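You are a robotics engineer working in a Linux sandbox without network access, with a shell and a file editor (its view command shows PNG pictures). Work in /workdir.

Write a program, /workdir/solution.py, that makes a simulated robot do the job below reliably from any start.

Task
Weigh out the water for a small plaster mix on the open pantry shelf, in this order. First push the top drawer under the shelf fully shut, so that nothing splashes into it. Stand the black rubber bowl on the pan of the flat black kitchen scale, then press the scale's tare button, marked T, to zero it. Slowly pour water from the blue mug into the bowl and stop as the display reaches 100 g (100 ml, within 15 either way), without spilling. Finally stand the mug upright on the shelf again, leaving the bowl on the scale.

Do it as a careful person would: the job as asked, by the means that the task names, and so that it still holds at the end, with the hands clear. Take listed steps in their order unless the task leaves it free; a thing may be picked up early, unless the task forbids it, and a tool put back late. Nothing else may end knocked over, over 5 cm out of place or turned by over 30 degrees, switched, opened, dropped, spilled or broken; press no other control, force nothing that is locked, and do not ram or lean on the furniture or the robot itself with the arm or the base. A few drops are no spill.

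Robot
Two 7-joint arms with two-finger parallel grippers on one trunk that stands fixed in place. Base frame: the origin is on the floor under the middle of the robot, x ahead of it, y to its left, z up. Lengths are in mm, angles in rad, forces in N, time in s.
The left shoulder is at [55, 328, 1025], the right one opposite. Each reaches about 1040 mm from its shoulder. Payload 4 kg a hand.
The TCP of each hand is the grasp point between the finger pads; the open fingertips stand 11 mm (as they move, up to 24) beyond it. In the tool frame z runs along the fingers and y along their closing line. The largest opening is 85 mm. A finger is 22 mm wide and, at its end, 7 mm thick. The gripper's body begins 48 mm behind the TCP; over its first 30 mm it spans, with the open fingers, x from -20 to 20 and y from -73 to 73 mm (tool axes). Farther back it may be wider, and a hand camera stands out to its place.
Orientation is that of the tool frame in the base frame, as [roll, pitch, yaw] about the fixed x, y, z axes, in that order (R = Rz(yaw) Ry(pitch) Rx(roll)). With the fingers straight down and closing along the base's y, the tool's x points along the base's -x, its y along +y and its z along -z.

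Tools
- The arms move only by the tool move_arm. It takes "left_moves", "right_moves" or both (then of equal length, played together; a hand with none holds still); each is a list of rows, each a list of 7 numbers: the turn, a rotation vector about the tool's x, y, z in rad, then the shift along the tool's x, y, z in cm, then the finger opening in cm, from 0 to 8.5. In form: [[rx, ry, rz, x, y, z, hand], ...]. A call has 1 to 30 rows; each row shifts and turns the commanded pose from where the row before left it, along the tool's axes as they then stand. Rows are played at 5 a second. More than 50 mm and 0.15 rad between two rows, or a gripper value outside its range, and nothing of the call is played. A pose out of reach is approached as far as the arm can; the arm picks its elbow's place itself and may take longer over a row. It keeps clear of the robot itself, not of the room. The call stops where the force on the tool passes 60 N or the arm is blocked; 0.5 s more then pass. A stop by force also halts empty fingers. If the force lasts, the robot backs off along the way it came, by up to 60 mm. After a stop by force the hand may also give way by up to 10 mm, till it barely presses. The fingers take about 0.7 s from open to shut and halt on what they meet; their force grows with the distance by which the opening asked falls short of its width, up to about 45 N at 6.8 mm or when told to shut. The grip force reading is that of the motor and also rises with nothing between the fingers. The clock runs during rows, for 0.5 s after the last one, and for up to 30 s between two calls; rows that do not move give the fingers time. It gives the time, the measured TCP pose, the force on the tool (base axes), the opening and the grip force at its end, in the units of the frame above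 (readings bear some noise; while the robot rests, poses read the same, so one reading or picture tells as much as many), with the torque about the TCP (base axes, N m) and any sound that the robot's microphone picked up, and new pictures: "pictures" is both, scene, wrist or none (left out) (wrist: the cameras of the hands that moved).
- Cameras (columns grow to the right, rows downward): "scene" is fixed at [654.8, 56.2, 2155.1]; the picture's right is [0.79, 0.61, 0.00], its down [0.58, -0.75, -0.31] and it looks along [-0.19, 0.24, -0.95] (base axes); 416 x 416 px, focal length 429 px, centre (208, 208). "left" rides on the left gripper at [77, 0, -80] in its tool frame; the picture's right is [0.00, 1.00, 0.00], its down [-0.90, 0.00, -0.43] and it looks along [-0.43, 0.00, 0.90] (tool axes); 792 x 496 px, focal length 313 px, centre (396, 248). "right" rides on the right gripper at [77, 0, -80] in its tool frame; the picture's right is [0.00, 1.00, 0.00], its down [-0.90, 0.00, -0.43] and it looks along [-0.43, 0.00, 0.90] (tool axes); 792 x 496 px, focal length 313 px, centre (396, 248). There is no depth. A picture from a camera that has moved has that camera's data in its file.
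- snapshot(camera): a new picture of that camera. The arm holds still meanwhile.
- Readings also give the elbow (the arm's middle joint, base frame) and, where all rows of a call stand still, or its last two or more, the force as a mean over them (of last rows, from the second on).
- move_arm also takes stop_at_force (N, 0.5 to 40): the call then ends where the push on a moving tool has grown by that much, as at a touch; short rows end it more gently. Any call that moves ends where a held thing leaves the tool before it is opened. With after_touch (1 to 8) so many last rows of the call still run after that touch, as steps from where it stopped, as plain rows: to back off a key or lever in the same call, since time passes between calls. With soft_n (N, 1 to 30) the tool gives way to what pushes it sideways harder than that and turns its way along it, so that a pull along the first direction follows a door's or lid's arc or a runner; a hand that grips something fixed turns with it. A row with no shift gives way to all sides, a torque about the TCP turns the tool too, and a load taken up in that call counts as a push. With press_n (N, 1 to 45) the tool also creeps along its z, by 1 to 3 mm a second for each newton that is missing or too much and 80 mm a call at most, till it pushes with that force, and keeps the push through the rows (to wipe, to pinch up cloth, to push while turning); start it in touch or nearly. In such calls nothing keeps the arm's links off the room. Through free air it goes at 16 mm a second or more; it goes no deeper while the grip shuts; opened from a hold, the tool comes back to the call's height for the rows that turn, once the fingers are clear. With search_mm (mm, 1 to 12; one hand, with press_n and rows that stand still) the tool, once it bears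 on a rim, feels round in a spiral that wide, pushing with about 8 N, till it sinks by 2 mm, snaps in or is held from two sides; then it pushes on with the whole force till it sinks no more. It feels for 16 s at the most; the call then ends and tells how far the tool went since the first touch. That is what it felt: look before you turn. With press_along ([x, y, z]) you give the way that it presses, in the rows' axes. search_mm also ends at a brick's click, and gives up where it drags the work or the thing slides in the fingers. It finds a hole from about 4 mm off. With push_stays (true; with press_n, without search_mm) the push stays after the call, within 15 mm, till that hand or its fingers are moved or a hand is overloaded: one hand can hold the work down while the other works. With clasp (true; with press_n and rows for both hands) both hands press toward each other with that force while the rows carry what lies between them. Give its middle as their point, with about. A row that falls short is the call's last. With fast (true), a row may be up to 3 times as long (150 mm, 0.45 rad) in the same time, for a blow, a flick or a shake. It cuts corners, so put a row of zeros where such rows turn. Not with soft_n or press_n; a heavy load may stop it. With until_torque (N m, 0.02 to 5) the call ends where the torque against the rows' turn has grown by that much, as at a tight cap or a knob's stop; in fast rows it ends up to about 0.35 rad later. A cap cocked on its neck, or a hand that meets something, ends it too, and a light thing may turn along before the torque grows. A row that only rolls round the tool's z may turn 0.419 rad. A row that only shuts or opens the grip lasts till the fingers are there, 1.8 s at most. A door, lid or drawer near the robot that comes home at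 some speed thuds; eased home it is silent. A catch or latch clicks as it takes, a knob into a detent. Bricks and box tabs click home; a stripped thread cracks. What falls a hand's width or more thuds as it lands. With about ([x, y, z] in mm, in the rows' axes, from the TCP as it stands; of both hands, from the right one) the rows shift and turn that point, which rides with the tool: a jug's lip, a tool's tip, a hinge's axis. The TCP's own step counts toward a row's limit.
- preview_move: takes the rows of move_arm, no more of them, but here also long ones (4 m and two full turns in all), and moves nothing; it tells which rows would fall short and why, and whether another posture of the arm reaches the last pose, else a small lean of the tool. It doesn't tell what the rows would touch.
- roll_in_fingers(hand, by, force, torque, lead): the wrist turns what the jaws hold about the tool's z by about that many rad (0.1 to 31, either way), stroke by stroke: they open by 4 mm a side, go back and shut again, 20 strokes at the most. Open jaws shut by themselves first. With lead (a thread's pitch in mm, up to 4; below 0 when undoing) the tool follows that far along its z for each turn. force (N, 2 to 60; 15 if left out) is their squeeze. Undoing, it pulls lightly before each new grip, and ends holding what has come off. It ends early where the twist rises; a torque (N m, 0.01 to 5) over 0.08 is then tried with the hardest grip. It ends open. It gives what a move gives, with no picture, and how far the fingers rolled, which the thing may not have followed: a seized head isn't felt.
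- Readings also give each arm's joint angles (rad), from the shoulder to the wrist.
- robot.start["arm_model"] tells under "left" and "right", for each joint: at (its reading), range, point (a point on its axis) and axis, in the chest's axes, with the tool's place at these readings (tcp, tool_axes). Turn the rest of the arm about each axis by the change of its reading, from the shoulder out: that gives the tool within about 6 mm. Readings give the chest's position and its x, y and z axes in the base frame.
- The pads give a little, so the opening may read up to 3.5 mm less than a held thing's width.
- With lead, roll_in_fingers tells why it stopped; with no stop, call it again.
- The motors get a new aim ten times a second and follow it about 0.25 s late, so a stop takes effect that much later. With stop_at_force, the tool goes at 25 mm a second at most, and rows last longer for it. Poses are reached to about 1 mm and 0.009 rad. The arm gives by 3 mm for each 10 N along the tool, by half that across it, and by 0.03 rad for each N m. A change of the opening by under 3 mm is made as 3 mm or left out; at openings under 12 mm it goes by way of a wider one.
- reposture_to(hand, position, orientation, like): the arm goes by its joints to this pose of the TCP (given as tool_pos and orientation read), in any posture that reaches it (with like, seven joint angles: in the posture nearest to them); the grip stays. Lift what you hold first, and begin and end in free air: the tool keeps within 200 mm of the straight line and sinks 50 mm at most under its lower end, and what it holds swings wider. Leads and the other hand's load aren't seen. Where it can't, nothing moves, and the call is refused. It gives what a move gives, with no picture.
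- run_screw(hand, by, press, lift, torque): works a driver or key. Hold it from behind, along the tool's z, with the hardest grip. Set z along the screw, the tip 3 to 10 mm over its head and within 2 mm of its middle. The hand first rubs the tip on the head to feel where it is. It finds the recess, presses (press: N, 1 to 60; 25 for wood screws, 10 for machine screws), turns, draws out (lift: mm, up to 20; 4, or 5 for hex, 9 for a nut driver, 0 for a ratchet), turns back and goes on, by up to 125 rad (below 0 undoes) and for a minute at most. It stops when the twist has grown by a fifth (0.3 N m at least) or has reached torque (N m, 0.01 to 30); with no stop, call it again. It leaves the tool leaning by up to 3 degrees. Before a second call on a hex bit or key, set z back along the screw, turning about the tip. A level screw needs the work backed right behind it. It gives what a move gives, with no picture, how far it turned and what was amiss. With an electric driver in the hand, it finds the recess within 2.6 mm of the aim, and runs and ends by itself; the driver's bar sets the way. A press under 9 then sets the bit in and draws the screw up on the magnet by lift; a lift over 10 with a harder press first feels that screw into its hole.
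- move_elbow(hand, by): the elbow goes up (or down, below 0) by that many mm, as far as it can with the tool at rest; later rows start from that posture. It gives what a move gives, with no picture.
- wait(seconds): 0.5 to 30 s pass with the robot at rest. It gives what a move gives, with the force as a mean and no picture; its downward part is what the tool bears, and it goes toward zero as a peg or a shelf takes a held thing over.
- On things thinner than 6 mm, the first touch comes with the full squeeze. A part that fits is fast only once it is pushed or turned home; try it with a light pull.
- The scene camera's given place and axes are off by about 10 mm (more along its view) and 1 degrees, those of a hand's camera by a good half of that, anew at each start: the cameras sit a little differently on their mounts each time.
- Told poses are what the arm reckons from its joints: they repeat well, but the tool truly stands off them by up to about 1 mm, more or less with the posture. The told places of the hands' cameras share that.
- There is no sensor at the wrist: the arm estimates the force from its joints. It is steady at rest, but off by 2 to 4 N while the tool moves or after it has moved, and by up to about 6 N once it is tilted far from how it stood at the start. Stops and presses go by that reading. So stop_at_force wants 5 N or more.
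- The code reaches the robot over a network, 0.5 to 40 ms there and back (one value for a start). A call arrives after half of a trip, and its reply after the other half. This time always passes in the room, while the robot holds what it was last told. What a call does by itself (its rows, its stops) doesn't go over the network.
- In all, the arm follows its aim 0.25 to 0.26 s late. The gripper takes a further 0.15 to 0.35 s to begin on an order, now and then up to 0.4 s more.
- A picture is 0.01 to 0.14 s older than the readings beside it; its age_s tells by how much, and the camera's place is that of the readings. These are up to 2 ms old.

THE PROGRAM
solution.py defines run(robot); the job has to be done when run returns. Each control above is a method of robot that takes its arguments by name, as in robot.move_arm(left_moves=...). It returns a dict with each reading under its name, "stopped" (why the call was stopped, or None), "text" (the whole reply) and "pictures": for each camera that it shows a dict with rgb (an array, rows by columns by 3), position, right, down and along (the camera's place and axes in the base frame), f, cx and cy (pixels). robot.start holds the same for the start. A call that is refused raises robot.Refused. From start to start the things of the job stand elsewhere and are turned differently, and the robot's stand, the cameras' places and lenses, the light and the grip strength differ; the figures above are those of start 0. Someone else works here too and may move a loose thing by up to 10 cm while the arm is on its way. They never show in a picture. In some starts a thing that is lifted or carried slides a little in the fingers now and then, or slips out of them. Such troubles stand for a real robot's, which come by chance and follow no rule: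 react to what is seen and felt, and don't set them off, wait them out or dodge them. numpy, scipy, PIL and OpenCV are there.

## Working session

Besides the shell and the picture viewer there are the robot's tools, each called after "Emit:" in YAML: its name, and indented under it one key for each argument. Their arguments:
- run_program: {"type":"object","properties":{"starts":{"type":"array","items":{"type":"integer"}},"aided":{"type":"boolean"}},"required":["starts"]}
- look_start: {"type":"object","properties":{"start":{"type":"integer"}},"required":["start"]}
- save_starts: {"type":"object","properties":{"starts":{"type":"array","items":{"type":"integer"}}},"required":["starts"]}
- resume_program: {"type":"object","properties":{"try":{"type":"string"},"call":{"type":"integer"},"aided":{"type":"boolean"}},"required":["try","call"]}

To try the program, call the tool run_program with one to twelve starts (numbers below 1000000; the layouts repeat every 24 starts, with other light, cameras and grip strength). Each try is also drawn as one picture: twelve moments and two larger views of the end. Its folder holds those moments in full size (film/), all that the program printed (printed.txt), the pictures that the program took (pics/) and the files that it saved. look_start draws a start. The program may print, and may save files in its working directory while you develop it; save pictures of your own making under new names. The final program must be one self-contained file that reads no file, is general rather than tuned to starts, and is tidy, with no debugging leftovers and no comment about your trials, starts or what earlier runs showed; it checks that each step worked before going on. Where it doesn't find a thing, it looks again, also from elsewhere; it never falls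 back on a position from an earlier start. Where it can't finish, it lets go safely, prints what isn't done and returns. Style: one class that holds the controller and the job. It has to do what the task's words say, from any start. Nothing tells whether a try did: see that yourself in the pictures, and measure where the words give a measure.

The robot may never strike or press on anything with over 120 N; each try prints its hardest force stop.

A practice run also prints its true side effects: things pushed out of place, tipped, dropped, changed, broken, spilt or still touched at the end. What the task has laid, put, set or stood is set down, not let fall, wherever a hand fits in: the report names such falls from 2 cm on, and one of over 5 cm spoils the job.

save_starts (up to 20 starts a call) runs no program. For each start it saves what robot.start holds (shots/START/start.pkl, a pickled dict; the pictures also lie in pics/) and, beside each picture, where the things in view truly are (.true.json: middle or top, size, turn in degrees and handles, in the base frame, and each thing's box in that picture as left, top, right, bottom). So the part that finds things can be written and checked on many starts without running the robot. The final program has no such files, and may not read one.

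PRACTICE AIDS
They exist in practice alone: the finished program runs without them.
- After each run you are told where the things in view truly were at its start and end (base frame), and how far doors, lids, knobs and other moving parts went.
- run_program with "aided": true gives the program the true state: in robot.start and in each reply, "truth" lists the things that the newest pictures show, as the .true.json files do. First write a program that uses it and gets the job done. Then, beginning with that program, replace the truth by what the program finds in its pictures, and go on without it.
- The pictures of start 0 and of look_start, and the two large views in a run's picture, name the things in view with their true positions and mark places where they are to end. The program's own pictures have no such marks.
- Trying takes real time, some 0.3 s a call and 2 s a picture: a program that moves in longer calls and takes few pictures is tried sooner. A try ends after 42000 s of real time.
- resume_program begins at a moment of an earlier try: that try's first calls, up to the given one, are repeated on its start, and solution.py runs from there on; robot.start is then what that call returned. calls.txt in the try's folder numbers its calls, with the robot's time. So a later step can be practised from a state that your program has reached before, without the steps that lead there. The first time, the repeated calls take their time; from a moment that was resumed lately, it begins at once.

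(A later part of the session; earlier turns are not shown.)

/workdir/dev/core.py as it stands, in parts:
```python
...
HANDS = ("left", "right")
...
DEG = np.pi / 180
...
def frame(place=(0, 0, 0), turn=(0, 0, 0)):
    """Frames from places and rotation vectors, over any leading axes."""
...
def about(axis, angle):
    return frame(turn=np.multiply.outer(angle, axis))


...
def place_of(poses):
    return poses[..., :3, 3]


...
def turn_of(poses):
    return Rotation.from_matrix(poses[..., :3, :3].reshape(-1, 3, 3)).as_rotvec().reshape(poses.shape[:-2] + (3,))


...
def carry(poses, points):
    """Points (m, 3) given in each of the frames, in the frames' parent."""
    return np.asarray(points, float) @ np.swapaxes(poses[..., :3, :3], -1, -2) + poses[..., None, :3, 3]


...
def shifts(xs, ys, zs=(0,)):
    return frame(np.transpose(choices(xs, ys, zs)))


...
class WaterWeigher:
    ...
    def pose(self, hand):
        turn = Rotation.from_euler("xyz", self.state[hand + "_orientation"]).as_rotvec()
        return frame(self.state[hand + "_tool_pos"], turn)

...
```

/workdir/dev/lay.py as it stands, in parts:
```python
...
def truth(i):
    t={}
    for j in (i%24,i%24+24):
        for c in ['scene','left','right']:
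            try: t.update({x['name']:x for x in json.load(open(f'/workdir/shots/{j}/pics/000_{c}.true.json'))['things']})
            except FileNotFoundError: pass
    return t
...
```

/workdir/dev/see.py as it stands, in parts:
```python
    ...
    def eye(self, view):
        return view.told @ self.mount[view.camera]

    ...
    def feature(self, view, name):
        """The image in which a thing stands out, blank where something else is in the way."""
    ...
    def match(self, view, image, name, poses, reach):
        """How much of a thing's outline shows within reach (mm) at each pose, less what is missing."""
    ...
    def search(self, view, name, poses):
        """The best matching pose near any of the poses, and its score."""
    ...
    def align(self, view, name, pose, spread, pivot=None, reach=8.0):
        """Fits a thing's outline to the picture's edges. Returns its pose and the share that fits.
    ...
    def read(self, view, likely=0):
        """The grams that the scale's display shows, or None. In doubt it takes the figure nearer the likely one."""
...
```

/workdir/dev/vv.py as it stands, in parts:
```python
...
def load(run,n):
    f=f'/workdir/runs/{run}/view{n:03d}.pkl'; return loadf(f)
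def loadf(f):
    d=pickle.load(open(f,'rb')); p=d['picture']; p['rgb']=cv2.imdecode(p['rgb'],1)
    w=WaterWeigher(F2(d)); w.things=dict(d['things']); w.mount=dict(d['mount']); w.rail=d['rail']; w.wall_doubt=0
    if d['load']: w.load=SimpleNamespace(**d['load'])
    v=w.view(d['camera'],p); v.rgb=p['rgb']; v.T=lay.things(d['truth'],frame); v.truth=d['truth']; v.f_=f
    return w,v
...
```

```bash
cd /workdir; sed -n '/== pour/,$p' runs/023_start36/printed.txt | cut -c1-170 | grep -v "  bay " | head -70; echo; tail -12 runs/023_start40/calls.txt | cut -c1-200; grep -n "left the tool\|slip" runs/023_start*/calls.txt | head
```

```text
[  311|180.7] == pour
[  311|180.7] PLAN pour_ways None
[  312|180.7] PLAN mug_ways left 7.9 [-434.9   75.6   50. ] veer 30 dip 20 []
[  328|192.2]   v18 left mug True (0.73, 0.72) q0.58 [-430.6   72.8    0. ] err [-2.1  2.1  0. ] 2.6deg
[  330|192.2] PLAN watch_ways right 3.9 [ -38.8 -217.9  132.9] veer 36 dip 20 []
[  330|192.2] PLAN pour_ways left 9.0 [-350.9  -40.    50. ] veer 24 dip 20 [-40, -15]
[  330|192.2] PLAN mug_ways left 7.5 [-430.6   72.8   60. ] veer 30 dip 20 []
[  339|199.1]   feel left 12 False [-394.4   23.1   82. ] to go 0.9 F [-0.8, -1.0, 2.6] []
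[  342|200.1]   v19 left mug True (0.69, 0.69) q0.68 [-429.7   72.3    0. ] err [-1.2  1.6  0. ] 1.9deg
[  352|204.5]   feel left 10 False [-429.    72.    60.3] to go 0.8 F [-0.1, -1.8, 1.2] []
[  356|206.3]   grip left 77.2 34.3
[  377|214.3]   feel left 6 True [-350.2  -39.9   62.1] to go 32.1 F [0.1, -1.7, 2.2] []
[  509|229.6] == survey
[  511|229.6]   v20 scene mug True (0.61, -0.03) q0.47 [-385.1  -69.5    0. ] err [-6.1  1.9  0. ] 1.1deg
[  511|229.6]   v20 scene scale True (0.92, 0.93) q0.62 [-160.9  -81.1    0. ] err [3.8 5.7 0. ] 0.1deg
[  512|229.6]   v20 scene bowl True (0.82, 0.63) q0.62 [-158.2  -66.8   18. ] err [5.6 2.9 0. ]
[  512|229.6] == pour
[  513|229.6] PLAN watch_ways right 5.2 [  32.8 -193.   179.7] veer 57 dip 30 []
[  513|229.6] PLAN pour_ways left 10.2 [-385.1  -69.5   50. ] veer 48 dip 20 [-40, -15]
[  529|240.6]   v21 left mug True (0.73, 0.74) q0.57 [-378.5  -69.1    0. ] err [-3.3  1.4  0. ] 2.2deg
[  529|240.6] PLAN watch_ways right 5.2 [  61.  -196.6  143.3] veer 59 dip 20 []
[  529|240.6] PLAN pour_ways left 10.1 [-378.5  -69.1   50. ] veer 48 dip 20 [-40, -15]
[  539|246.8]   feel left 12 False [-331.4 -108.    72.2] to go 0.0 F [-1.2, 0.9, 2.4] []
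[  542|247.8]   v22 left mug True (0.68, 0.67) q0.72 [-377.4  -69.9    0. ] err [-2.1  0.7  0. ] 0.9deg
[  548|252.2]   feel left 10 False [-377.4  -70.1   49.9] to go 0.3 F [0.4, -1.7, 1.4] []
[  552|254.1]   grip left 78.1 34.3
[  552|254.1] PLAN watch_ways right 5.1 [  61.  -196.6  143.3] veer 59 dip 20 []
[  578|264.5]   v23 right scale True (0.81, 0.81) q0.56 [-156.2  -88.4    0. ] err [4.1 7.2 0. ] -0.7deg
[  578|264.5]   v23 right bowl True (0.54, 0.62) q0.71 [-152.7  -73.9   18. ] err [6.7 4.7 0. ]
[  578|264.5]   v23 READ 0 (1.0,) tilt 0.0
[  583|266.5]   v24 gauge 0.43 [-1.3  1.6  2. ] [0. 0. 0.] w 78.1 (array([-0.1,  0.1,  2. ]), 0, np.float64(0.1))
[  583|266.5] PLAN carry_ways left 6.7 [-319.2  -84.4  150. ] veer 33 dip 20 []
[  589|268.8]   v25 gauge 0.52 [ 0.2 -0.2  0.1] [-0.  0.  0.] w 78.1 (array([0.1, 0.7, 1.5]), 0, np.float64(0.1))
[  597|272.0]   v26 gauge 0.45 [-0.2 -0.  -0.1] [-0.  0.  0.] w 78.1 (array([0.1, 0.3, 1. ]), 0, np.float64(0.1))
[  607|276.1]   v27 gauge 0.52 [ 0.5 -0.3 -0.1] [-0.  0.  0.] w 78.1 (array([-0.1,  0.4,  0.9]), 0, np.float64(0.2))
[  611|276.1]   v29 gauge 0.43 [ 2.3 -6.2  0.1] [-3.7 -1.5  0. ] w 78.1 (array([ 3.1, -0.6,  2.3]), 0, np.float64(3.8))
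[  816|280.4]   v30 READ 0 (0.97,) tilt 18.4
[  831|280.4]   v31 gauge 0.48 [ 0.4 -1.5  0.3] [-1.9 -0.7  0. ] w 78.1 (array([ 4.1, -1.5,  0.8]), 21, np.float64(16.7))
[ 1015|282.1]   v32 READ 0 (0.97,) tilt 23.0
[ 1038|282.1]   v33 gauge 0.4 [ 1.7 -2.5 -0.4] [-1.9 -0.7  0. ] w 78.1 (array([ 5.2, -2. ,  0.3]), 28, np.float64(21.7))
[ 1228|283.9]   v34 READ 0 (0.97,) tilt 27.2
[ 1248|283.9]   v35 gauge 0.26 [-0.7  0.4 -0. ] [-0. -0. -0.] w 78.1 (array([ 4. , -1.8,  0.1]), 34, np.float64(27.6))
[ 1420|285.9]   v36 READ 0 (0.97,) tilt 32.5
[ 1439|285.9]   v37 gauge 0.29 [0.1 0.2 0.3] [ 0.  0. -0.] w 78.1 (array([ 4.4, -2.9,  0.1]), 39, np.float64(32.3))
[ 1596|287.8]   v38 READ 0 (0.97,) tilt 37.2
[ 1617|287.8]   v39 gauge 0.21 [-1.   1.3 -0.4] [0.9 0.4 0. ] w 78.1 (array([ 3. , -2.4, -0.6]), 43, np.float64(37.7))
[ 1797|289.7]   v40 READ 3 (0.97,) tilt 42.1
[ 1826|289.7]   v41 gauge 0.38 [-1.7  4.9  0.5] [2.8 1.1 0. ] w 78.1 (array([ 1.2, -0.6,  0.8]), 48, np.float64(44.4))
[ 2020|291.3]   v42 right bowl True (0.53, 0.53) q0.69 [-153.3  -73.3   18. ] err [6.1 5.3 0. ]
[ 2045|291.3]   v43 READ 14 (0.94,) tilt 44.4
[ 2072|291.3]   v44 gauge 0.5 [-0.6  2.2  0.6] [1.9 0.7 0. ] w 78.1 (array([ 0.5, -1. ,  0.8]), 48, np.float64(46.0))
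[ 2311|293.3]   v45 READ 23 (0.95,) tilt 49.2
[ 2347|293.3]   v46 gauge 0.65 [ 0.9 -2.   0.2] [-0.9 -0.4 -0. ] w 78.1 (array([ 1.8, -2. ,  0.8]), 51, np.float64(48.8))
[ 2686|295.8]   v47 READ 42 (0.96,) tilt 51.4
[ 2728|295.8]   v48 gauge 0.7 [-0.1 -0.1 -0.3] [ 0.  0. -0.] w 78.1 (array([ 1.2, -2. ,  0.7]), 53, np.float64(51.2))
[ 3098|298.4]   v49 READ 60 (0.94,) tilt 54.0
[ 3137|298.4]   v50 gauge 0.68 [-0.1  0.3  0.1] [ 0. -0.  0.] w 78.1 (array([ 0.9, -1.8, -0.2]), 56, np.float64(54.0))
[ 3380|300.2]   v51 READ 69 (0.94,) tilt 56.7
[ 3403|300.2]   v52 gauge 0.61 [-0.2 -0.6 -0.2] [-0.  0.  0.] w 78.1 (array([ 1. , -2.4, -0.4]), 59, np.float64(56.6))
[ 3613|301.7]   v53 READ 84 (0.94,) tilt 59.3
[ 3636|301.7]   v54 gauge 0.61 [ 0.2 -0.2 -0.6] [ 0.  0. -0.] w 78.1 (array([ 0.8, -2.1,  0.4]), 62, np.float64(59.5))
[ 3840|303.3]   v55 READ 94 (0.94,) tilt 60.8
[ 3863|303.3]   v56 gauge 0.66 [0.2 0.3 0.3] [ 0.  0. -0.] w 78.1 (array([ 1.2, -1.8,  0. ]), 63, np.float64(60.7))
[ 4044|304.9]   v57 READ 103 (0.86,) tilt 61.7
[ 4064|304.9]   v58 gauge 0.61 [-0.3  0.6  0.4] [ 0.  0. -0.] w 78.1 (array([ 0.3, -1.9, -0.2]), 64, np.float64(61.7))
[ 4254|311.0]   v59 READ 98 (0.94,) tilt 47.7
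[ 4257|311.0]   v60 gauge 0.68 [-0.1 -0.5 -0.1] [ 0. -0. -0.] w 78.1 (array([ 1.5, -1.5,  0.4]), 50, np.float64(48.1))
[ 4257|311.0] == put_back
[ 4320|318.7]   v61 gauge 0.61 [ 0.1  0.2 -0.3] [-0.  0.  0.] w 78.1 (array([ 1.2, -0.1,  1.1]), 3, np.float64(0.1))
[ 4340|322.7]   v62 gauge 0.57 [-0.  -0.1  0.1] [-0. -0. -0.] w 78.1 (array([0.5, 0.8, 1.4]), 3, np.float64(0.1))

189 271.9 s move_arm
190 272.8 s move_arm
191 273.7 s move_arm
192 276.4 s move_arm
193 278.9 s reposture_to
194 281.3 s reposture_to
195 284.1 s reposture_to
196 286.6 s reposture_to
197 288.9 s reposture_to
198 291.4 s reposture_to
199 293.8 s reposture_to
200 293.9 s snapshot
```

```bash
cd /workdir; ls runs/023_start40/film; for s in 25 28 29 30 33 34 36 39 40 41 44 46; do echo -n "$s: "; grep "PLAN pour_ways [lr]" runs/023_start$s/printed.txt | tail -1 | cut -c30-; grep gauge runs/023_start$s/printed.txt | python3 -c "
import sys,re
o=[]
for l in sys.stdin:
    m=re.search(r'gauge \S+ \[(.*?)\] \[(.*?)\] w (\S+).*\), (\d+), np.float64\((.*?)\)',l)
    if m:
        r=[float(x) for x in m[2].split()]; c=(r[0]**2+r[1]**2)**.5
        o.append(f'{int(m[4])}/{float(m[5]):.0f}'+(f'*{c:.0f}' if c>.5 else ''))
print('   ',' '.join(o))"; done
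```

```text
00_0s.png
01_24s.png
02_42s.png
03_59s.png
04_86s.png
05_101s.png
06_127s.png
07_145s.png
08_180s.png
09_225s.png
10_265s.png
11_294s.png
25: left 13.8 [-220.7 -199.3   50. ] veer -24 dip 10 [-60, -22]
    0/0 0/0 0/0 0/0 0/0 19/19 24/25*2 30/31 35/36 39/40 43/44 47/48 49/50 52/53 55/56 58/58 60/61 62/63 63/64 49/50*1 1/0 1/0 1/0 1/0
28: right 13.7 [-80.9 -92.6  70. ] veer -12 dip 40 [40, 3]
    0/0 0/0 0/0 0/0 0/1*1 18/19 23/24 29/30 34/35 39/40 42/43 46/47 49/50 52/54*1 54/57*1 57/60 60/62 62/65 63/66 64/66 64/66 64/66 64/66 3/0 3/0 3/0 3/0
29: left 8.2 [-426.9  -17.    50. ] veer 6 dip 20 [30, -15]
    0/0 0/0 0/0 0/0 0/0 18/18 24/24 30/28*2 35/33 39/36*2 44/39*2 48/43 51/46 55/50 57/52 60/55 62/57 63/58 49/44 6/0 6/0 6/0 6/0
30: left 11.5 [-205.3  159.8   50. ] veer -12 dip 20 [60, -20]
    0/0 0/0 0/0 0/0 0/2*2 19/19*2 25/26*1 30/30*1 35/35*1 40/39*1 44/42*2 47/45 51/49 54/52 56/54 59/57 61/59 63/61 49/47 4/0 4/0 4/0 4/0
33: right 9.3 [  8.9 -36.   70. ] veer 6 dip 40 [-40, 14]
    0/0 0/0 0/0 0/0 0/1*1 18/18 24/24 29/25*7 29/25 35/32*2 33/34*3 33/34*1 37/36*3 42/40 46/44 49/48 52/51 55/55*2 57/57 60/61*1 62/63 63/64 49/49*2 1/0 2/0 2/0 2/0
34: left 11.1 [-260.4 -132.3   50. ] veer -42 dip 20 [50, -36]
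    0/0 0/0 0/0 0/0 0/1*1 19/18*1 25/24 31/29 36/35*1 40/38*2 45/42*1 48/44*1 51/48 54/51 57/54 60/55*1 62/58 63/59 50/46 6/0 6/0 6/0 6/0
36: left 10.1 [-378.5  -69.1   50. ] veer 48 dip 20 [-40, -15]
    0/0 0/0 0/0 0/0 0/4*4 21/17*2 28/22*2 34/28 39/32 43/38*1 48/44*3 48/46*2 51/49*1 53/51 56/54 59/57 62/60 63/61 64/62 50/48 3/0 3/0 3/0 3/0
39: right 10.8 [-188.3   99.6   70. ] veer -24 dip 40 [-40, -27]
    0/0 0/0 0/0 0/0 0/0 18/18*1 24/24 30/28*2 35/29*5 35/28*1 41/33 45/38 49/42 53/46 56/49 59/52 61/54 63/56 49/42 9/0 9/0 9/0 9/0
40: right 10.5 [-50.9  -5.   60. ] veer 18 dip 20 [-30, 29]
    0/0 0/0 0/0 0/0 0/1*1 19/18 25/22*2 31/24*5 31/26*2 36/31 41/36 45/40 49/44 53/48 56/50 58/53 61/56 62/56*1 64/58 50/44 7/0 7/0 7/0 7/0
41: left 7.8 [-405.7 -133.7   50. ] veer 54 dip 20 [-40, 1]
    0/0 0/0 0/0 0/0 0/1*1 19/18 25/24*1 31/29 36/34 40/39 44/43 48/46 51/48*2 54/51 57/54 59/56 62/58*1 64/60 50/47*1 4/0 4/0 4/0 4/0
44: left 15.3 [-376.   46.   70.] veer -12 dip 40 [50, -30]
    0/0 0/0 0/0 0/0 0/0 18/19*1 24/25 30/30 35/35 39/40 43/44 47/47 49/50 52/53 55/54*3 58/53*6 58/52*1 61/56*2 62/58 63/59 50/44*1 8/0 8/0 8/0 8/0
46: left 7.6 [-344.  -183.7   50. ] veer 36 dip 20 [-40, -20]
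    0/0 0/0 0/0 0/0 0/0 18/18 25/24*1 30/29 35/34 40/39 44/43 47/46 50/50 53/54*2 56/56*1 58/58 61/61 63/63 64/64 50/50 0/0 0/0 0/0 0/0
```

View /workdir/runs/023_start40/film.png

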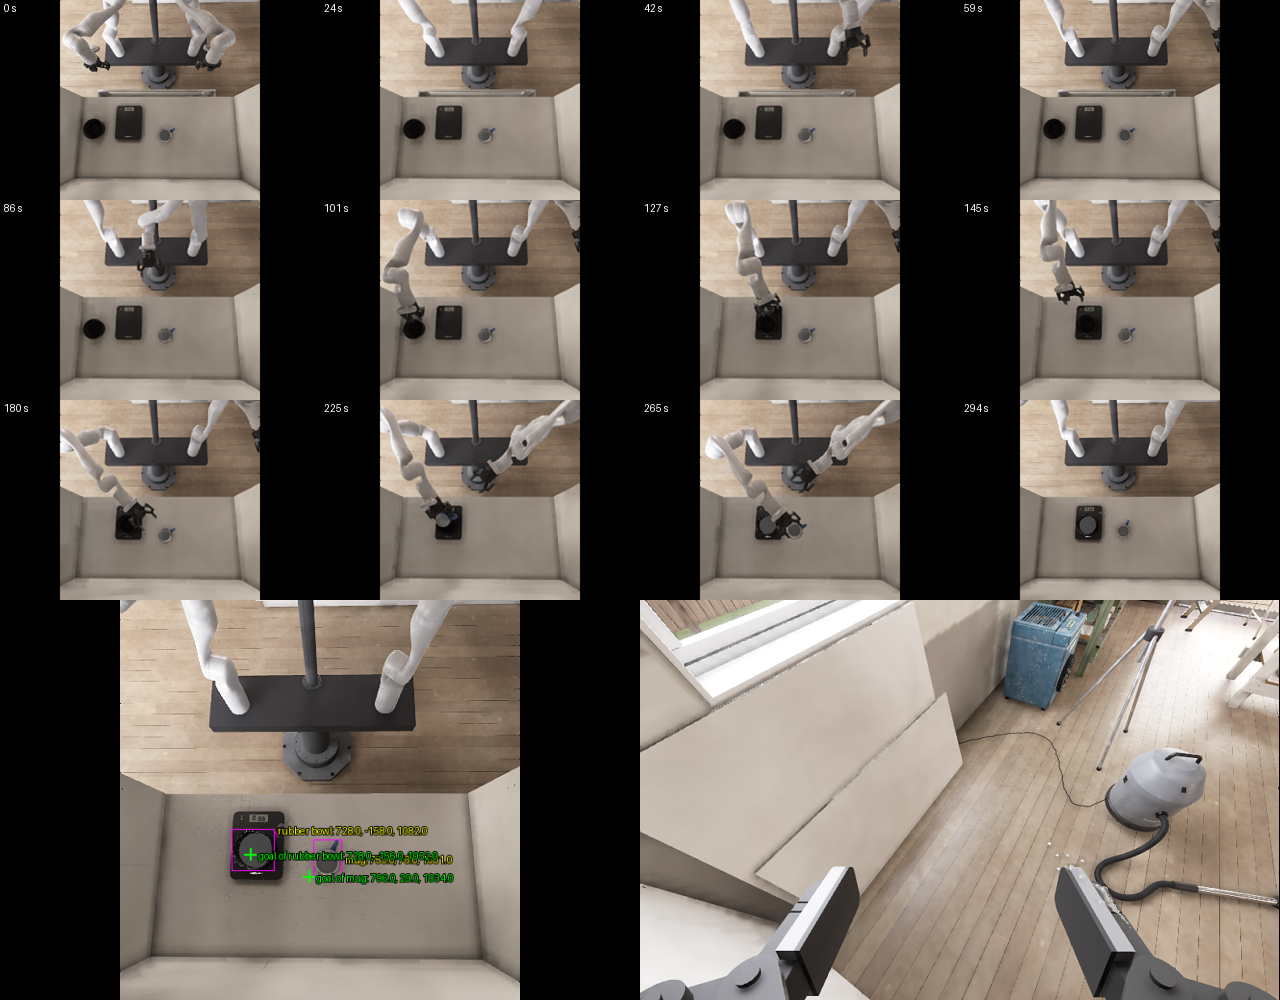

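```bash
cd /workdir; cat dev/w1.py; cat dev/g8.py | head -40; grep -l "gauge" runs/01*/printed.txt | while read f; do echo -n "$f: "; grep gauge $f | python3 -c "
import sys,re
o=[]
for l in sys.stdin:
    m=re.search(r'\), (\d+), np.float64\((.*?)\)',l)
    if m: o.append(f'{int(m[1])}/{float(m[2]):.0f}')
print(' '.join(o))"; done
```

```text
# crops round the bowl from the watcher: w1.py run grams-range
exec(open('/workdir/dev/vv.py').read())
import re
def reads(run):
    return [(int(m[1]),m[2],float(m[3])) for m in re.finditer(r'v(\d+) READ (\S+) .*tilt ([\d.]+)',open(f'/workdir/runs/{run}/printed.txt').read())]
def crop(run,n,t,size=150,px=380,z=40):
    w,v=load(run,n); c,s=w.project(v,carry(np.linalg.inv(w.eye(v))@w.things['bowl'],[(0,0,z)])); r=float(s[0,0]*size)
    M=np.float32([[px/2/r,0,px/2-c[0,0]*px/2/r],[0,px/2/r,px/2-c[0,1]*px/2/r]])
    return label(bright(cv2.warpAffine(v.rgb,M,(px,px),flags=cv2.INTER_CUBIC),.75),f'{run[4:]}:{n} {t}')
if sys.argv[0].endswith('w1.py'):
    ims=[]
    if sys.argv[1]=='last':
        for run in sys.argv[2:]:
            R=[r for r in reads(run) if r[2]>30]
            if R: ims.append(crop(run,R[-1][0],f'{R[-1][1]}g {R[-1][2]}'))
    else:
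        for run in sys.argv[1:]: ims+=[crop(run,n,f'{g}g {t}') for n,g,t in reads(run) if t>45][:16]
    mont(ims,4,1.0,'/workdir/dev/m.png')
exec(open('/workdir/dev/g6.py').read().split("if sys.argv[0]")[0])
rng=np.random.default_rng(0)
for run in sys.argv[1:]:
    hold0=None; out=[]; F=list(gauge_views(run))
    for f in F[:3]+F[-2:]:
        w,v=loadf(f); tool=w.pose(v.camera); w.look=lambda *a,**k:v
        if hold0 is None: hold0=w.load.hold
        Q=[]; al=w.align
        def align(*a,**k): r=al(*a,**k); Q.append(round(r[1],2)); return r
        w.align=align; res=[]
        for trial in range(3):
            w.load.hold=hold0@frame((rng.uniform(-7,7),0,rng.uniform(-7,7)),(0,rng.uniform(-8,8)*DEG*(w.tilt()<.2),0)) if trial else hold0
            Q.clear(); w.gauge(); M=tool@np.linalg.inv(w.load.hold); t=v.truth['mug']
            res.append(f"{tilt(M)-t['tilt']:5.1f} {np.linalg.norm(carry(M,[(19,0,47.5)])[0]-t['centre']):.0f}")
        out.append(f"{f[-7:-4]} t{t['tilt']:2d} {'|'.join(res)}")
    print(run); print('\n'.join(out))
runs/012_start15/printed.txt: 0/1 0/1 1/1 1/1
runs/012_start3/printed.txt: 0/0 1/0 1/0 2/2
runs/013_start0/printed.txt: 0/1 1/0 12/12 18/18 24/24 30/30 35/35 39/40 43/43 47/47 50/50 52/53 55/55 58/58 60/61 63/63 63/64 0/0 0/0
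runs/013_start1/printed.txt: 0/1 1/0 12/12 18/18 24/24 30/30 35/34 40/39 44/43 47/47 50/50 53/53 55/55 58/58 61/60 62/62 1/0 1/1
runs/013_start10/printed.txt: 0/0 0/0 12/12 19/19 25/25 30/30 35/35 39/39 43/43 47/47 50/50 53/53 55/55 58/58 61/61 62/62 63/63 1/0 0/0
runs/013_start11/printed.txt: 0/1 0/1 12/12 18/19 24/25 30/30 35/35 39/40 43/44 47/47 50/50 53/53 55/55 58/58 61/61 62/63 63/63 0/0 1/1
runs/013_start13/printed.txt: 0/0 1/0 13/12 19/18 25/25 30/30 35/35 40/39 44/44 47/47 50/50 53/53 56/56 59/58 61/61 63/62 64/63 0/1 2/1
runs/013_start23/printed.txt: 0/0 0/3 14/12 21/18 27/24 32/30 37/35 42/39 46/43 49/47 52/50 55/53 58/55 60/58 62/60 63/61 3/0 3/1
runs/013_start4/printed.txt: 0/0 0/1 12/12 18/18 24/24 29/30 35/35 39/39 43/43 46/47 50/50 52/53 55/55 57/58 60/60 62/62 63/63 3/0 3/0
runs/013_start5/printed.txt: 0/1 1/0 11/12 18/18 24/24 29/30 34/35 39/39 43/43 46/47 49/50 52/52 55/55 57/58 60/60 62/62 63/63 64/64 64/65 65/66 1/0 1/0
runs/013_start6/printed.txt: 0/1
runs/013_start7/printed.txt: 0/2 3/0 15/12 21/18 27/25 32/30 37/35 42/39 46/44 49/47 52/50 55/53 58/55 61/58 62/60 63/61 3/0 3/0
runs/013_start8/printed.txt: 0/0 0/1 12/12 18/18 24/24 30/30 35/34 39/39 43/43 47/47 50/50 52/52 55/55 58/58 60/60 62/62 63/63 64/64 65/65 1/1 2/0
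runs/013_start9/printed.txt: 1/0 1/0 13/12 19/18 25/24 30/30 35/35 40/39 44/43 47/47 50/50 53/52 56/55 58/58 61/60 54/62 55/63 56/64 56/65 57/66 58/67 59/67 46/55 47/56 49/57 50/59 52/60 53/62 55/63 56/64 57/66 59/67 60/68 61/69 61/70 62/71 11/0 11/1
```

```bash
cd /workdir; cat dev/vv.py; cat dev/g6.py | head -30; grep -n "gauge\|READ" runs/013_start9/printed.txt | sed -n '26,42p' | cut -c1-170
```

```text
exec(open('/workdir/dev/v0.py').read())
import glob
from PIL import Image, ImageDraw
class F2:
    def __init__(s,d): s.start=dict(d['state']); s.start['arm_model']=d['model']
def load(run,n):
    f=f'/workdir/runs/{run}/view{n:03d}.pkl'; return loadf(f)
def loadf(f):
    d=pickle.load(open(f,'rb')); p=d['picture']; p['rgb']=cv2.imdecode(p['rgb'],1)
    w=WaterWeigher(F2(d)); w.things=dict(d['things']); w.mount=dict(d['mount']); w.rail=d['rail']; w.wall_doubt=0
    if d['load']: w.load=SimpleNamespace(**d['load'])
    v=w.view(d['camera'],p); v.rgb=p['rgb']; v.T=lay.things(d['truth'],frame); v.truth=d['truth']; v.f_=f
    return w,v
def bright(rgb,g=0.55): return (255*(rgb/255.)**g).astype(np.uint8)
def label(im,t):
    im=Image.fromarray(im); ImageDraw.Draw(im).text((4,4),t,fill=(255,255,0)); return im
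if __name__=='__main__' and len(sys.argv)>3 and sys.argv[0].endswith('vv.py'):
    ims=[]; cols=int(sys.argv[1]); sc=float(sys.argv[2]); mask=None
    for a in sys.argv[3:]:
        if a[0]=='-': mask=a[1:]; continue
        run,ns=a.split(':')
        for n in ns.split(','):
            w,v=load(run,int(n))
            ims.append(label(draw(w,v,bright(v.rgb,.7),[(k,p) for k,p in v.T.items() if k!='bay'] if mask else [],1,mask),f'{run}:{n}'))
    mont(ims,cols,sc,'/workdir/dev/m.png')
exec(open('/workdir/dev/vv.py').read().split("if __name__")[0])
def gauge_views(run):
    for f in sorted(glob.glob(f'/workdir/runs/{run}/view*.pkl')):
        d=pickle.load(open(f,'rb'))
        if d['load'] and d['camera']==d['load']['hand'] and d['load']['name']=='mug' and 'aside' in d['load']: yield f
def tilt(M): return np.degrees(np.arccos(min(1,M[2,2])))
if sys.argv[0].endswith('g6.py'):
  for run in sys.argv[1:]:
    hold0=None; out=[]
    for f in list(gauge_views(run)):
        w,v=loadf(f); tool=w.pose(v.camera)
        if hold0 is None: hold0=w.load.hold
        M0=tool@np.linalg.inv(hold0)
        rim=frame(carry(M0,[(0,0,95)])[0],turn_of(tool))
        x,z,a=choices(np.arange(-15,16,2.5),np.arange(-15,16,2.5),np.arange(-20,21,4)*DEG)
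        P=rim@frame(np.column_stack([x,0*x,z]))@about(Y,a)@np.linalg.inv(rim)@M0
        sc=w.match(v,w.feature(v,'mug'),'mug',P,1.5); M=P[sc.argmax()]
        piv=frame(carry(M,[(0,0,95)])[0],turn_of(tool))
        M,q=w.align(v,'mug',M,(6,2,6,.01,.3,.01),piv,reach=3)
        D=np.linalg.inv(rim)@M@np.linalg.inv(M0)@rim; t=v.truth['mug']
        out.append(f"{f[-7:-4]} t{t['tilt']:3d} b{tilt(M0)-t['tilt']:5.1f} f{tilt(M)-t['tilt']:5.1f} ry{np.degrees(turn_of(D))[1]:5.1f} d{place_of(D).round(0)} e{(carry(M,[(19,0,47.5)])[0]-t['centre']).round(0)} s{sc.max():.2f} q{q:.2f}")
    print(run,'aside',round(np.degrees(w.load.aside))); print('\n'.join(out[:2]+out[2:-2:4]+out[-2:]))
141:[ 1693|318.2]   v49 gauge 0.32 [-0.8 -0.3  0.1] [-0.  0. -0.] w 77.2 (array([ 1.6, -0.3,  2.9]), 56, np.float64(55.2))
142:[ 1848|319.8]   v50 READ 63 (0.96,) tilt 58.0
143:[ 1865|319.8]   v51 gauge 0.32 [0.6 0.  0.1] [-0. -0.  0.] w 77.2 (array([0.7, 0. , 3.5]), 58, np.float64(57.8))
144:[ 1998|321.3]   v52 READ 77 (0.96,) tilt 60.6
145:[ 2012|321.3]   v53 gauge 0.32 [-0.7 -0.1  0.3] [ 0. -0. -0.] w 77.2 (array([0.2, 1.1, 3.4]), 61, np.float64(60.2))
146:[ 2147|322.8]   v54 READ 91 (0.97,) tilt 62.5
147:[ 2165|322.8]   v55 gauge 0.33 [-2.1  0.2  1. ] [-0.  0. -0.] w 76.9 (array([-1.8, -1.9,  9.2]), 54, np.float64(62.1))
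148:[ 2277|324.3]   v56 READ 84 (0.98,) tilt 63.4
149:[ 2288|324.3]   v57 gauge 0.33 [-0.7 -0.4 -0.1] [ 0.  0. -0.] w 77.2 (array([-3. , -0.8,  9.6]), 55, np.float64(63.2))
150:[ 2366|325.9]   v58 READ 84 (0.98,) tilt 64.3
151:[ 2375|325.9]   v59 gauge 0.33 [ 0.7  0.2 -0.2] [ 0.  0. -0.] w 77.2 (array([-2.2, -0.9,  8.9]), 56, np.float64(64.1))
152:[ 2455|327.4]   v60 READ 84 (0.98,) tilt 65.2
153:[ 2465|327.4]   v61 gauge 0.33 [0.9 0.1 1.3] [-0.  0.  0.] w 77.2 (array([-3.7, -1.1,  9.8]), 56, np.float64(65.1))
154:[ 2546|328.9]   v62 READ 84 (0.98,) tilt 66.1
155:[ 2555|328.9]   v63 gauge 0.32 [ 0.  -0.5  0.4] [-0. -0.  0.] w 77.2 (array([-4.1, -0.7, 10.3]), 57, np.float64(65.8))
156:[ 2636|330.4]   v64 READ 84 (0.98,) tilt 67.0
157:[ 2645|330.4]   v65 gauge 0.33 [-0.5  0.1 -0.2] [ 0.  0. -0.] w 77.2 (array([-3.9, -0.2, 10. ]), 58, np.float64(66.7))
```

```bash
cd /workdir; cat > dev/g9.py <<'EOF'
exec(open('/workdir/dev/vv.py').read().split("if __name__")[0])
def side_views(run):
    for f in sorted(glob.glob(f'/workdir/runs/{run}/view*.pkl')):
        d=pickle.load(open(f,'rb'))
        if d['load'] and d['camera']==HANDS[d['load']['hand']=='left'] and 'aside' in d['load']: yield f
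def lean(w,v,mug,tool):
    mouth=frame(carry(mug,[Z*95])[0],turn_of(tool)); im=w.feature(v,'mug')
    A=np.arange(-16,17,4)*DEG; out=[]
    for a in A:
        m=mouth@about(Y,a)@np.linalg.inv(mouth)@mug
        e=frame(place_of(m),turn_of(w.eye(v))); P=e@shifts(np.arange(-8,9,2),np.arange(-8,9,2))@np.linalg.inv(e)@m
        s=w.match(v,im,'mug',P,1.5); out.append((s.max(),P[s.argmax()]))
    k=int(np.argmax([o[0] for o in out])); m=out[k][1]
    piv=frame(carry(m,[Z*50])[0],turn_of(tool))
    m2,q=w.align(v,'mug',m,(4,4,4,.005,.15,.005),piv,reach=3)
    ang=np.degrees(turn_of(np.linalg.inv(tool)@m2@np.linalg.inv(mug)@tool))[1]
    return np.degrees(A[k]),out[k][0]-out[4][0],ang,q,out[k][0]
if sys.argv[0].endswith('g9.py'):
  for run in sys.argv[1:]:
    F=list(side_views(run)); hold0=None; out=[]
    for f in F[:1]+F[1::3]:
        w,v=loadf(f); tool=w.pose(w.load.hand)
        if hold0 is None: hold0=w.load.hold; continue
        mug=tool@np.linalg.inv(hold0); r=[]
        for p in (0,-10,10):
            a,g,ang,q,s=lean(w,v,tool@about(Y,-p*DEG)@np.linalg.inv(hold0),tool); r.append(f'{a-p:3.0f} g{g:.2f} {ang-p:5.1f} q{q:.2f}')
        out.append(f"{f[-7:-4]} t{v.truth['mug']['tilt']:2d} s{s:.2f} "+' | '.join(r))
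    print(run); print('\n'.join(out),flush=True)
EOF
(python3 dev/g9.py 023_start25 023_start28 023_start29 023_start30 023_start33 023_start34 013_start9 > /tmp/a.txt & python3 dev/g9.py 023_start36 023_start39 023_start40 023_start41 023_start44 023_start46 > /tmp/b.txt; wait); cat /tmp/a.txt /tmp/b.txt
```

```text
023_start25
028 t 0 s0.46   0 g0.00  -0.4 q0.44 |   2 g0.26  -0.3 q0.45 |   2 g0.27  -0.4 q0.44
034 t30 s0.15   0 g0.00  -1.3 q0.22 |   2 g0.13  -1.2 q0.22 |   2 g0.07  -1.3 q0.17
040 t43 s0.17   4 g0.01   3.8 q0.25 |   2 g0.09   3.2 q0.23 |   2 g0.10  -0.4 q0.20
046 t52 s0.22   0 g0.00   3.5 q0.27 |   2 g0.07   3.1 q0.26 |   2 g0.15   5.4 q0.24
052 t60 s0.22   4 g0.01   7.8 q0.24 |   6 g0.09   1.9 q0.30 |   6 g0.16   3.5 q0.21
058 t49 s0.23   4 g0.01   5.6 q0.27 |   6 g0.04   4.5 q0.23 |   6 g0.14   5.5 q0.24
023_start28
025 t 0 s0.38  -4 g0.00  -5.5 q0.18 |  -2 g0.04  -1.1 q0.12 |  -2 g0.05  -5.7 q0.20
031 t29 s0.53   0 g0.00   2.6 q0.38 |  -2 g0.13   2.7 q0.35 |  -2 g0.15   2.7 q0.37
037 t42 s0.45   4 g0.02   3.1 q0.28 |   2 g0.09   3.4 q0.25 |   2 g0.18   2.5 q0.28
043 t52 s0.26   0 g0.00  -4.9 q0.15 |   2 g0.06  -4.4 q0.17 |   2 g0.07  -4.5 q0.15
049 t60 s0.20  -4 g0.01  -3.3 q0.20 |  -6 g0.14  -3.9 q0.17 |  -2 g0.04  -3.3 q0.20
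055 t64 s0.12  -4 g0.01  -4.9 q0.09 |  -2 g0.13  -5.1 q0.09 |  -2 g0.02  -4.6 q0.09
061 t64 s0.18  -4 g0.00  -5.4 q0.10 |  -2 g0.17  -8.3 q0.07 |  -2 g0.08  -5.7 q0.10
023_start29
025 t 0 s0.76   0 g0.00  -0.3 q0.45 |   2 g0.45  -0.3 q0.45 |  -2 g0.49  -0.4 q0.45
031 t30 s0.39   0 g0.00   0.4 q0.28 |   2 g0.05   0.4 q0.28 |  -2 g0.18   0.4 q0.29
037 t44 s0.26   0 g0.00  -0.3 q0.21 |   2 g0.12   0.5 q0.19 |   2 g0.15  -0.4 q0.23
043 t55 s0.22   0 g0.00   2.0 q0.15 |   2 g0.14   2.2 q0.17 |   2 g0.15  -1.5 q0.23
049 t62 s0.22   0 g0.00  -2.3 q0.25 |   2 g0.08   1.6 q0.16 |  -6 g0.20  -5.4 q0.28
023_start30
027 t 0 s0.46   0 g0.00  -0.1 q0.47 |   2 g0.22  -0.1 q0.45 |  -2 g0.30  -0.0 q0.46
033 t30 s0.35  -4 g0.00   0.5 q0.23 |   2 g0.07   0.5 q0.23 |  -2 g0.13   0.7 q0.23
039 t44 s0.32   0 g0.00   1.2 q0.24 |   6 g0.05   1.2 q0.24 |  -2 g0.10  -1.0 q0.20
045 t54 s0.35   0 g0.00  -0.4 q0.23 |  -6 g0.03  -0.9 q0.23 |  -2 g0.20  -0.3 q0.21
051 t61 s0.34   0 g0.00   2.1 q0.24 |  -2 g0.01   0.4 q0.21 |  -2 g0.17  -1.0 q0.26
023_start33
025 t 0 s0.32   0 g0.00   0.1 q0.26 |  -2 g0.05  -1.3 q0.26 |  -2 g0.03   0.6 q0.28
031 t29 s0.42  12 g0.09   4.7 q0.34 |  18 g0.09  17.1 q0.23 |   6 g0.13   3.9 q0.30
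036 t35 s0.45   8 g0.10   3.0 q0.36 |  10 g0.00   2.8 q0.33 |   6 g0.17   3.1 q0.33
041 t33 s0.30  12 g0.14  12.0 q0.33 |  22 g0.06  13.0 q0.28 |   6 g0.27  11.8 q0.34
047 t46 s0.33  16 g0.27  17.2 q0.34 |  18 g0.11  17.3 q0.34 |   6 g0.21  12.6 q0.30
053 t55 s0.36  16 g0.16  15.1 q0.28 |  14 g0.03   8.7 q0.26 |   6 g0.18   8.5 q0.28
059 t62 s0.27  16 g0.14  13.3 q0.25 |  18 g0.04  16.4 q0.20 |   6 g0.14  11.4 q0.25
023_start34
028 t 0 s0.59   0 g0.00  -0.0 q0.49 |   2 g0.22  -0.0 q0.49 |  -2 g0.29  -0.0 q0.50
034 t31 s0.39   0 g0.00   0.3 q0.29 |  -2 g0.17   0.2 q0.29 |  -2 g0.18   0.2 q0.29
040 t45 s0.29   0 g0.00   1.4 q0.17 |   2 g0.13   1.4 q0.20 |   2 g0.21   0.9 q0.21
046 t54 s0.25   0 g0.00   0.6 q0.17 |   2 g0.06  -0.2 q0.15 |  -2 g0.19   0.7 q0.20
052 t62 s0.22   0 g0.00   0.9 q0.17 |   2 g0.06   0.6 q0.16 |   2 g0.15  -3.7 q0.23
013_start9
026 t 0 s0.28   0 g0.00   1.2 q0.24 |   2 g0.04   1.2 q0.24 |   2 g0.02   1.1 q0.24
034 t30 s0.19   8 g0.00  -2.0 q0.15 |  10 g0.00  -2.3 q0.12 |   2 g0.02  -2.1 q0.12
040 t44 s0.17   4 g0.01  -2.0 q0.10 |   6 g0.01  -2.1 q0.13 |   2 g0.02  -3.0 q0.10
046 t53 s0.13   0 g0.00  -1.0 q0.08 |  -6 g0.06  -5.6 q0.05 |  -6 g0.01  -7.9 q0.05
052 t61 s0.06   0 g0.00   5.0 q0.04 |  -2 g0.06  -0.5 q0.07 |  -2 g0.01  -0.2 q0.07
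058 t56 s0.15  12 g0.05  10.6 q0.13 |  18 g0.01  17.9 q0.12 |   2 g0.13   0.9 q0.09
064 t58 s0.15   4 g0.05   5.1 q0.13 |  18 g0.01  17.8 q0.10 |   6 g0.12   7.1 q0.10
069 t46 s0.19  16 g0.05  11.3 q0.11 |  18 g0.01  14.4 q0.13 |   6 g0.17   1.1 q0.18
075 t50 s0.18  12 g0.02   8.4 q0.11 |  14 g0.00   8.0 q0.10 |   2 g0.16   0.6 q0.09
081 t55 s0.16   4 g0.02   2.1 q0.10 |  10 g0.00   7.5 q0.10 |   2 g0.15   0.7 q0.12
087 t59 s0.16   8 g0.03   9.0 q0.13 |  18 g0.01  17.3 q0.10 |   2 g0.15   2.8 q0.11
093 t61 s0.15   8 g0.05   8.6 q0.13 |  10 g0.00  11.2 q0.10 |   2 g0.09   2.1 q0.11
098 t49 s0.17  12 g0.01   9.3 q0.08 |  18 g0.00  14.0 q0.10 |   6 g0.14   4.7 q0.08
023_start36
028 t 0 s0.53   0 g0.00  -0.7 q0.44 |   6 g0.02  -0.7 q0.44 |  -2 g0.30  -0.7 q0.44
034 t34 s0.34   0 g0.00   0.3 q0.27 |   6 g0.06   0.3 q0.28 |  -2 g0.21   0.6 q0.27
040 t48 s0.37   0 g0.00  -2.6 q0.31 |  -2 g0.24  -3.0 q0.30 |  -2 g0.22  -2.5 q0.33
045 t51 s0.38   0 g0.00  -1.0 q0.29 |  -2 g0.15  -1.4 q0.29 |   2 g0.19  -0.7 q0.34
051 t59 s0.41   0 g0.00  -1.9 q0.32 |  -2 g0.10  -1.7 q0.32 |  -2 g0.15  -1.6 q0.32
057 t64 s0.51   0 g0.00   0.5 q0.46 |   2 g0.15   0.9 q0.50 |  -2 g0.20   0.8 q0.47
023_start39
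025 t 0 s0.40   0 g0.00   1.0 q0.29 |  -2 g0.13   1.1 q0.29 |  -2 g0.13   1.1 q0.31
031 t30 s0.45   8 g0.07   6.0 q0.27 |  18 g0.06   6.2 q0.27 |   6 g0.09   5.9 q0.28
036 t35 s0.38  12 g0.02  11.7 q0.30 |  10 g0.00   3.7 q0.27 |   6 g0.08   4.4 q0.28
042 t49 s0.33   8 g0.08   5.8 q0.22 |  14 g0.01   9.4 q0.19 |   6 g0.11   8.3 q0.25
048 t59 s0.36  12 g0.07   8.4 q0.25 |  14 g0.02   9.0 q0.26 |   2 g0.09  -0.4 q0.32
054 t49 s0.35  12 g0.05   8.6 q0.32 |  14 g0.01  10.1 q0.24 |   6 g0.14   8.2 q0.31
023_start40
025 t 0 s0.39   0 g0.00   1.5 q0.30 |   2 g0.13  -0.1 q0.35 |  -2 g0.22   1.0 q0.30
031 t31 s0.45   0 g0.00  -0.5 q0.37 |  -2 g0.08  -0.8 q0.42 |  -2 g0.14  -0.5 q0.39
036 t36 s0.43   0 g0.00  -0.5 q0.41 |  -2 g0.18  -0.5 q0.41 |   2 g0.18  -0.4 q0.38
042 t49 s0.27   0 g0.00   0.2 q0.20 |   2 g0.15   1.0 q0.21 |   2 g0.16   0.2 q0.19
048 t58 s0.29   0 g0.00   0.3 q0.20 |   2 g0.12   2.0 q0.17 |   2 g0.23  -1.1 q0.23
054 t64 s0.29   0 g0.00  -1.7 q0.25 |   2 g0.10   0.4 q0.17 |  -2 g0.28  -2.3 q0.24
023_start41
025 t 0 s0.44   0 g0.00  -0.3 q0.50 |   2 g0.25  -0.3 q0.48 |  -2 g0.34  -0.3 q0.50
031 t31 s0.46   0 g0.00   0.4 q0.53 |   2 g0.24   0.4 q0.53 |   2 g0.35   0.3 q0.48
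037 t44 s0.39   0 g0.00   0.3 q0.44 |  -2 g0.20   0.4 q0.44 |  -2 g0.30   0.2 q0.42
043 t54 s0.19   0 g0.00  -0.9 q0.23 |   2 g0.15  -1.0 q0.23 |   2 g0.10  -0.8 q0.23
049 t62 s0.24  -4 g0.01  -0.3 q0.39 |  -2 g0.19  -0.4 q0.39 |  -2 g0.10  -0.3 q0.41
023_start44
031 t 0 s0.43   0 g0.00   0.9 q0.34 |   2 g0.13   0.7 q0.31 |  -2 g0.19   1.1 q0.30
037 t30 s0.42   8 g0.07   3.0 q0.29 |  10 g0.00   3.1 q0.29 |   6 g0.21   3.1 q0.30
043 t43 s0.29  12 g0.12  12.4 q0.29 |  14 g0.04   3.4 q0.27 |   6 g0.11   2.6 q0.27
049 t52 s0.37  12 g0.15  14.8 q0.23 |  14 g0.03  15.1 q0.25 |   6 g0.14   4.4 q0.31
055 t58 s0.36  16 g0.16   5.2 q0.30 |  14 g0.07   4.8 q0.31 |   6 g0.13   3.2 q0.36
060 t62 s0.34  12 g0.06   5.4 q0.31 |  10 g0.00   6.2 q0.31 |   6 g0.14   4.8 q0.33
023_start46
026 t 0 s0.39   0 g0.00   0.3 q0.31 |   2 g0.12   0.3 q0.31 |   2 g0.18   0.2 q0.33
032 t30 s0.23   0 g0.00   0.6 q0.23 |  -2 g0.16   0.1 q0.20 |   2 g0.11   1.1 q0.23
038 t44 s0.17  -4 g0.00   0.7 q0.20 |  -2 g0.07   0.5 q0.20 |   2 g0.04   1.7 q0.22
044 t53 s0.23   0 g0.00   1.4 q0.28 |   2 g0.12   1.0 q0.23 |   2 g0.09   2.6 q0.28
050 t61 s0.33   4 g0.01   2.3 q0.36 |   2 g0.09   1.4 q0.38 |   6 g0.19   3.4 q0.33
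056 t50 s0.20   0 g0.00   0.7 q0.31 |  -2 g0.09   0.2 q0.30 |  -2 g0.09   1.4 q0.31
```

```bash
cd /workdir; grep "READ\|watch_ways" runs/023_start28/printed.txt | cut -c1-120 | tail -22; python3 dev/vv.py 2 1.0 023_start28:55,57 023_start40:23,61
```

```text
[  463|233.3]   v27 READ 0 (0.97,) tilt 18.4
[  607|235.0]   v29 READ 0 (0.96,) tilt 24.3
[  785|236.9]   v31 READ 0 (0.96,) tilt 29.9
[  960|238.7]   v33 READ 0 (0.96,) tilt 34.9
[ 1173|240.6]   v35 READ 0 (0.96,) tilt 39.3
[ 1426|243.1]   v37 READ 0 (0.96,) tilt 43.3
[ 1603|244.9]   v39 READ 0 (0.96,) tilt 46.8
[ 1829|246.7]   v41 READ 11 (0.96,) tilt 49.9
[ 2064|248.3]   v43 READ 28 (0.96,) tilt 52.7
[ 2306|249.9]   v45 READ 44 (0.93,) tilt 56.1
[ 2565|251.5]   v47 READ 57 (0.95,) tilt 59.5
[ 2859|253.3]   v49 READ 74 (0.95,) tilt 62.1
[ 3251|255.8]   v51 READ 93 (0.93,) tilt 64.5
[ 3490|257.4]   v53 READ 79 (0.93,) tilt 65.5
[ 3706|258.9]   v55 READ None (0.75,) tilt 66.4
[ 3742|258.9]   v57 READ None (0.77,) tilt 66.4
[ 3774|258.9]   v59 READ None (0.77,) tilt 66.4
[ 3809|258.9]   v61 READ None (0.76,) tilt 66.4
[ 4411|328.9] PLAN watch_ways left 8.1 [  12.5 -401.2  194.8] veer 0 dip 20 []
[ 4435|341.7] PLAN watch_ways left 9.9 [ -73.7 -377.5  130.3] veer -27 dip 24 []
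[ 4459|353.3] PLAN watch_ways left 9.9 [ -73.7 -377.5  130.3] veer -27 dip 24 []
[ 4483|362.2]   v72 READ 99 (0.9,) tilt 0.0
```

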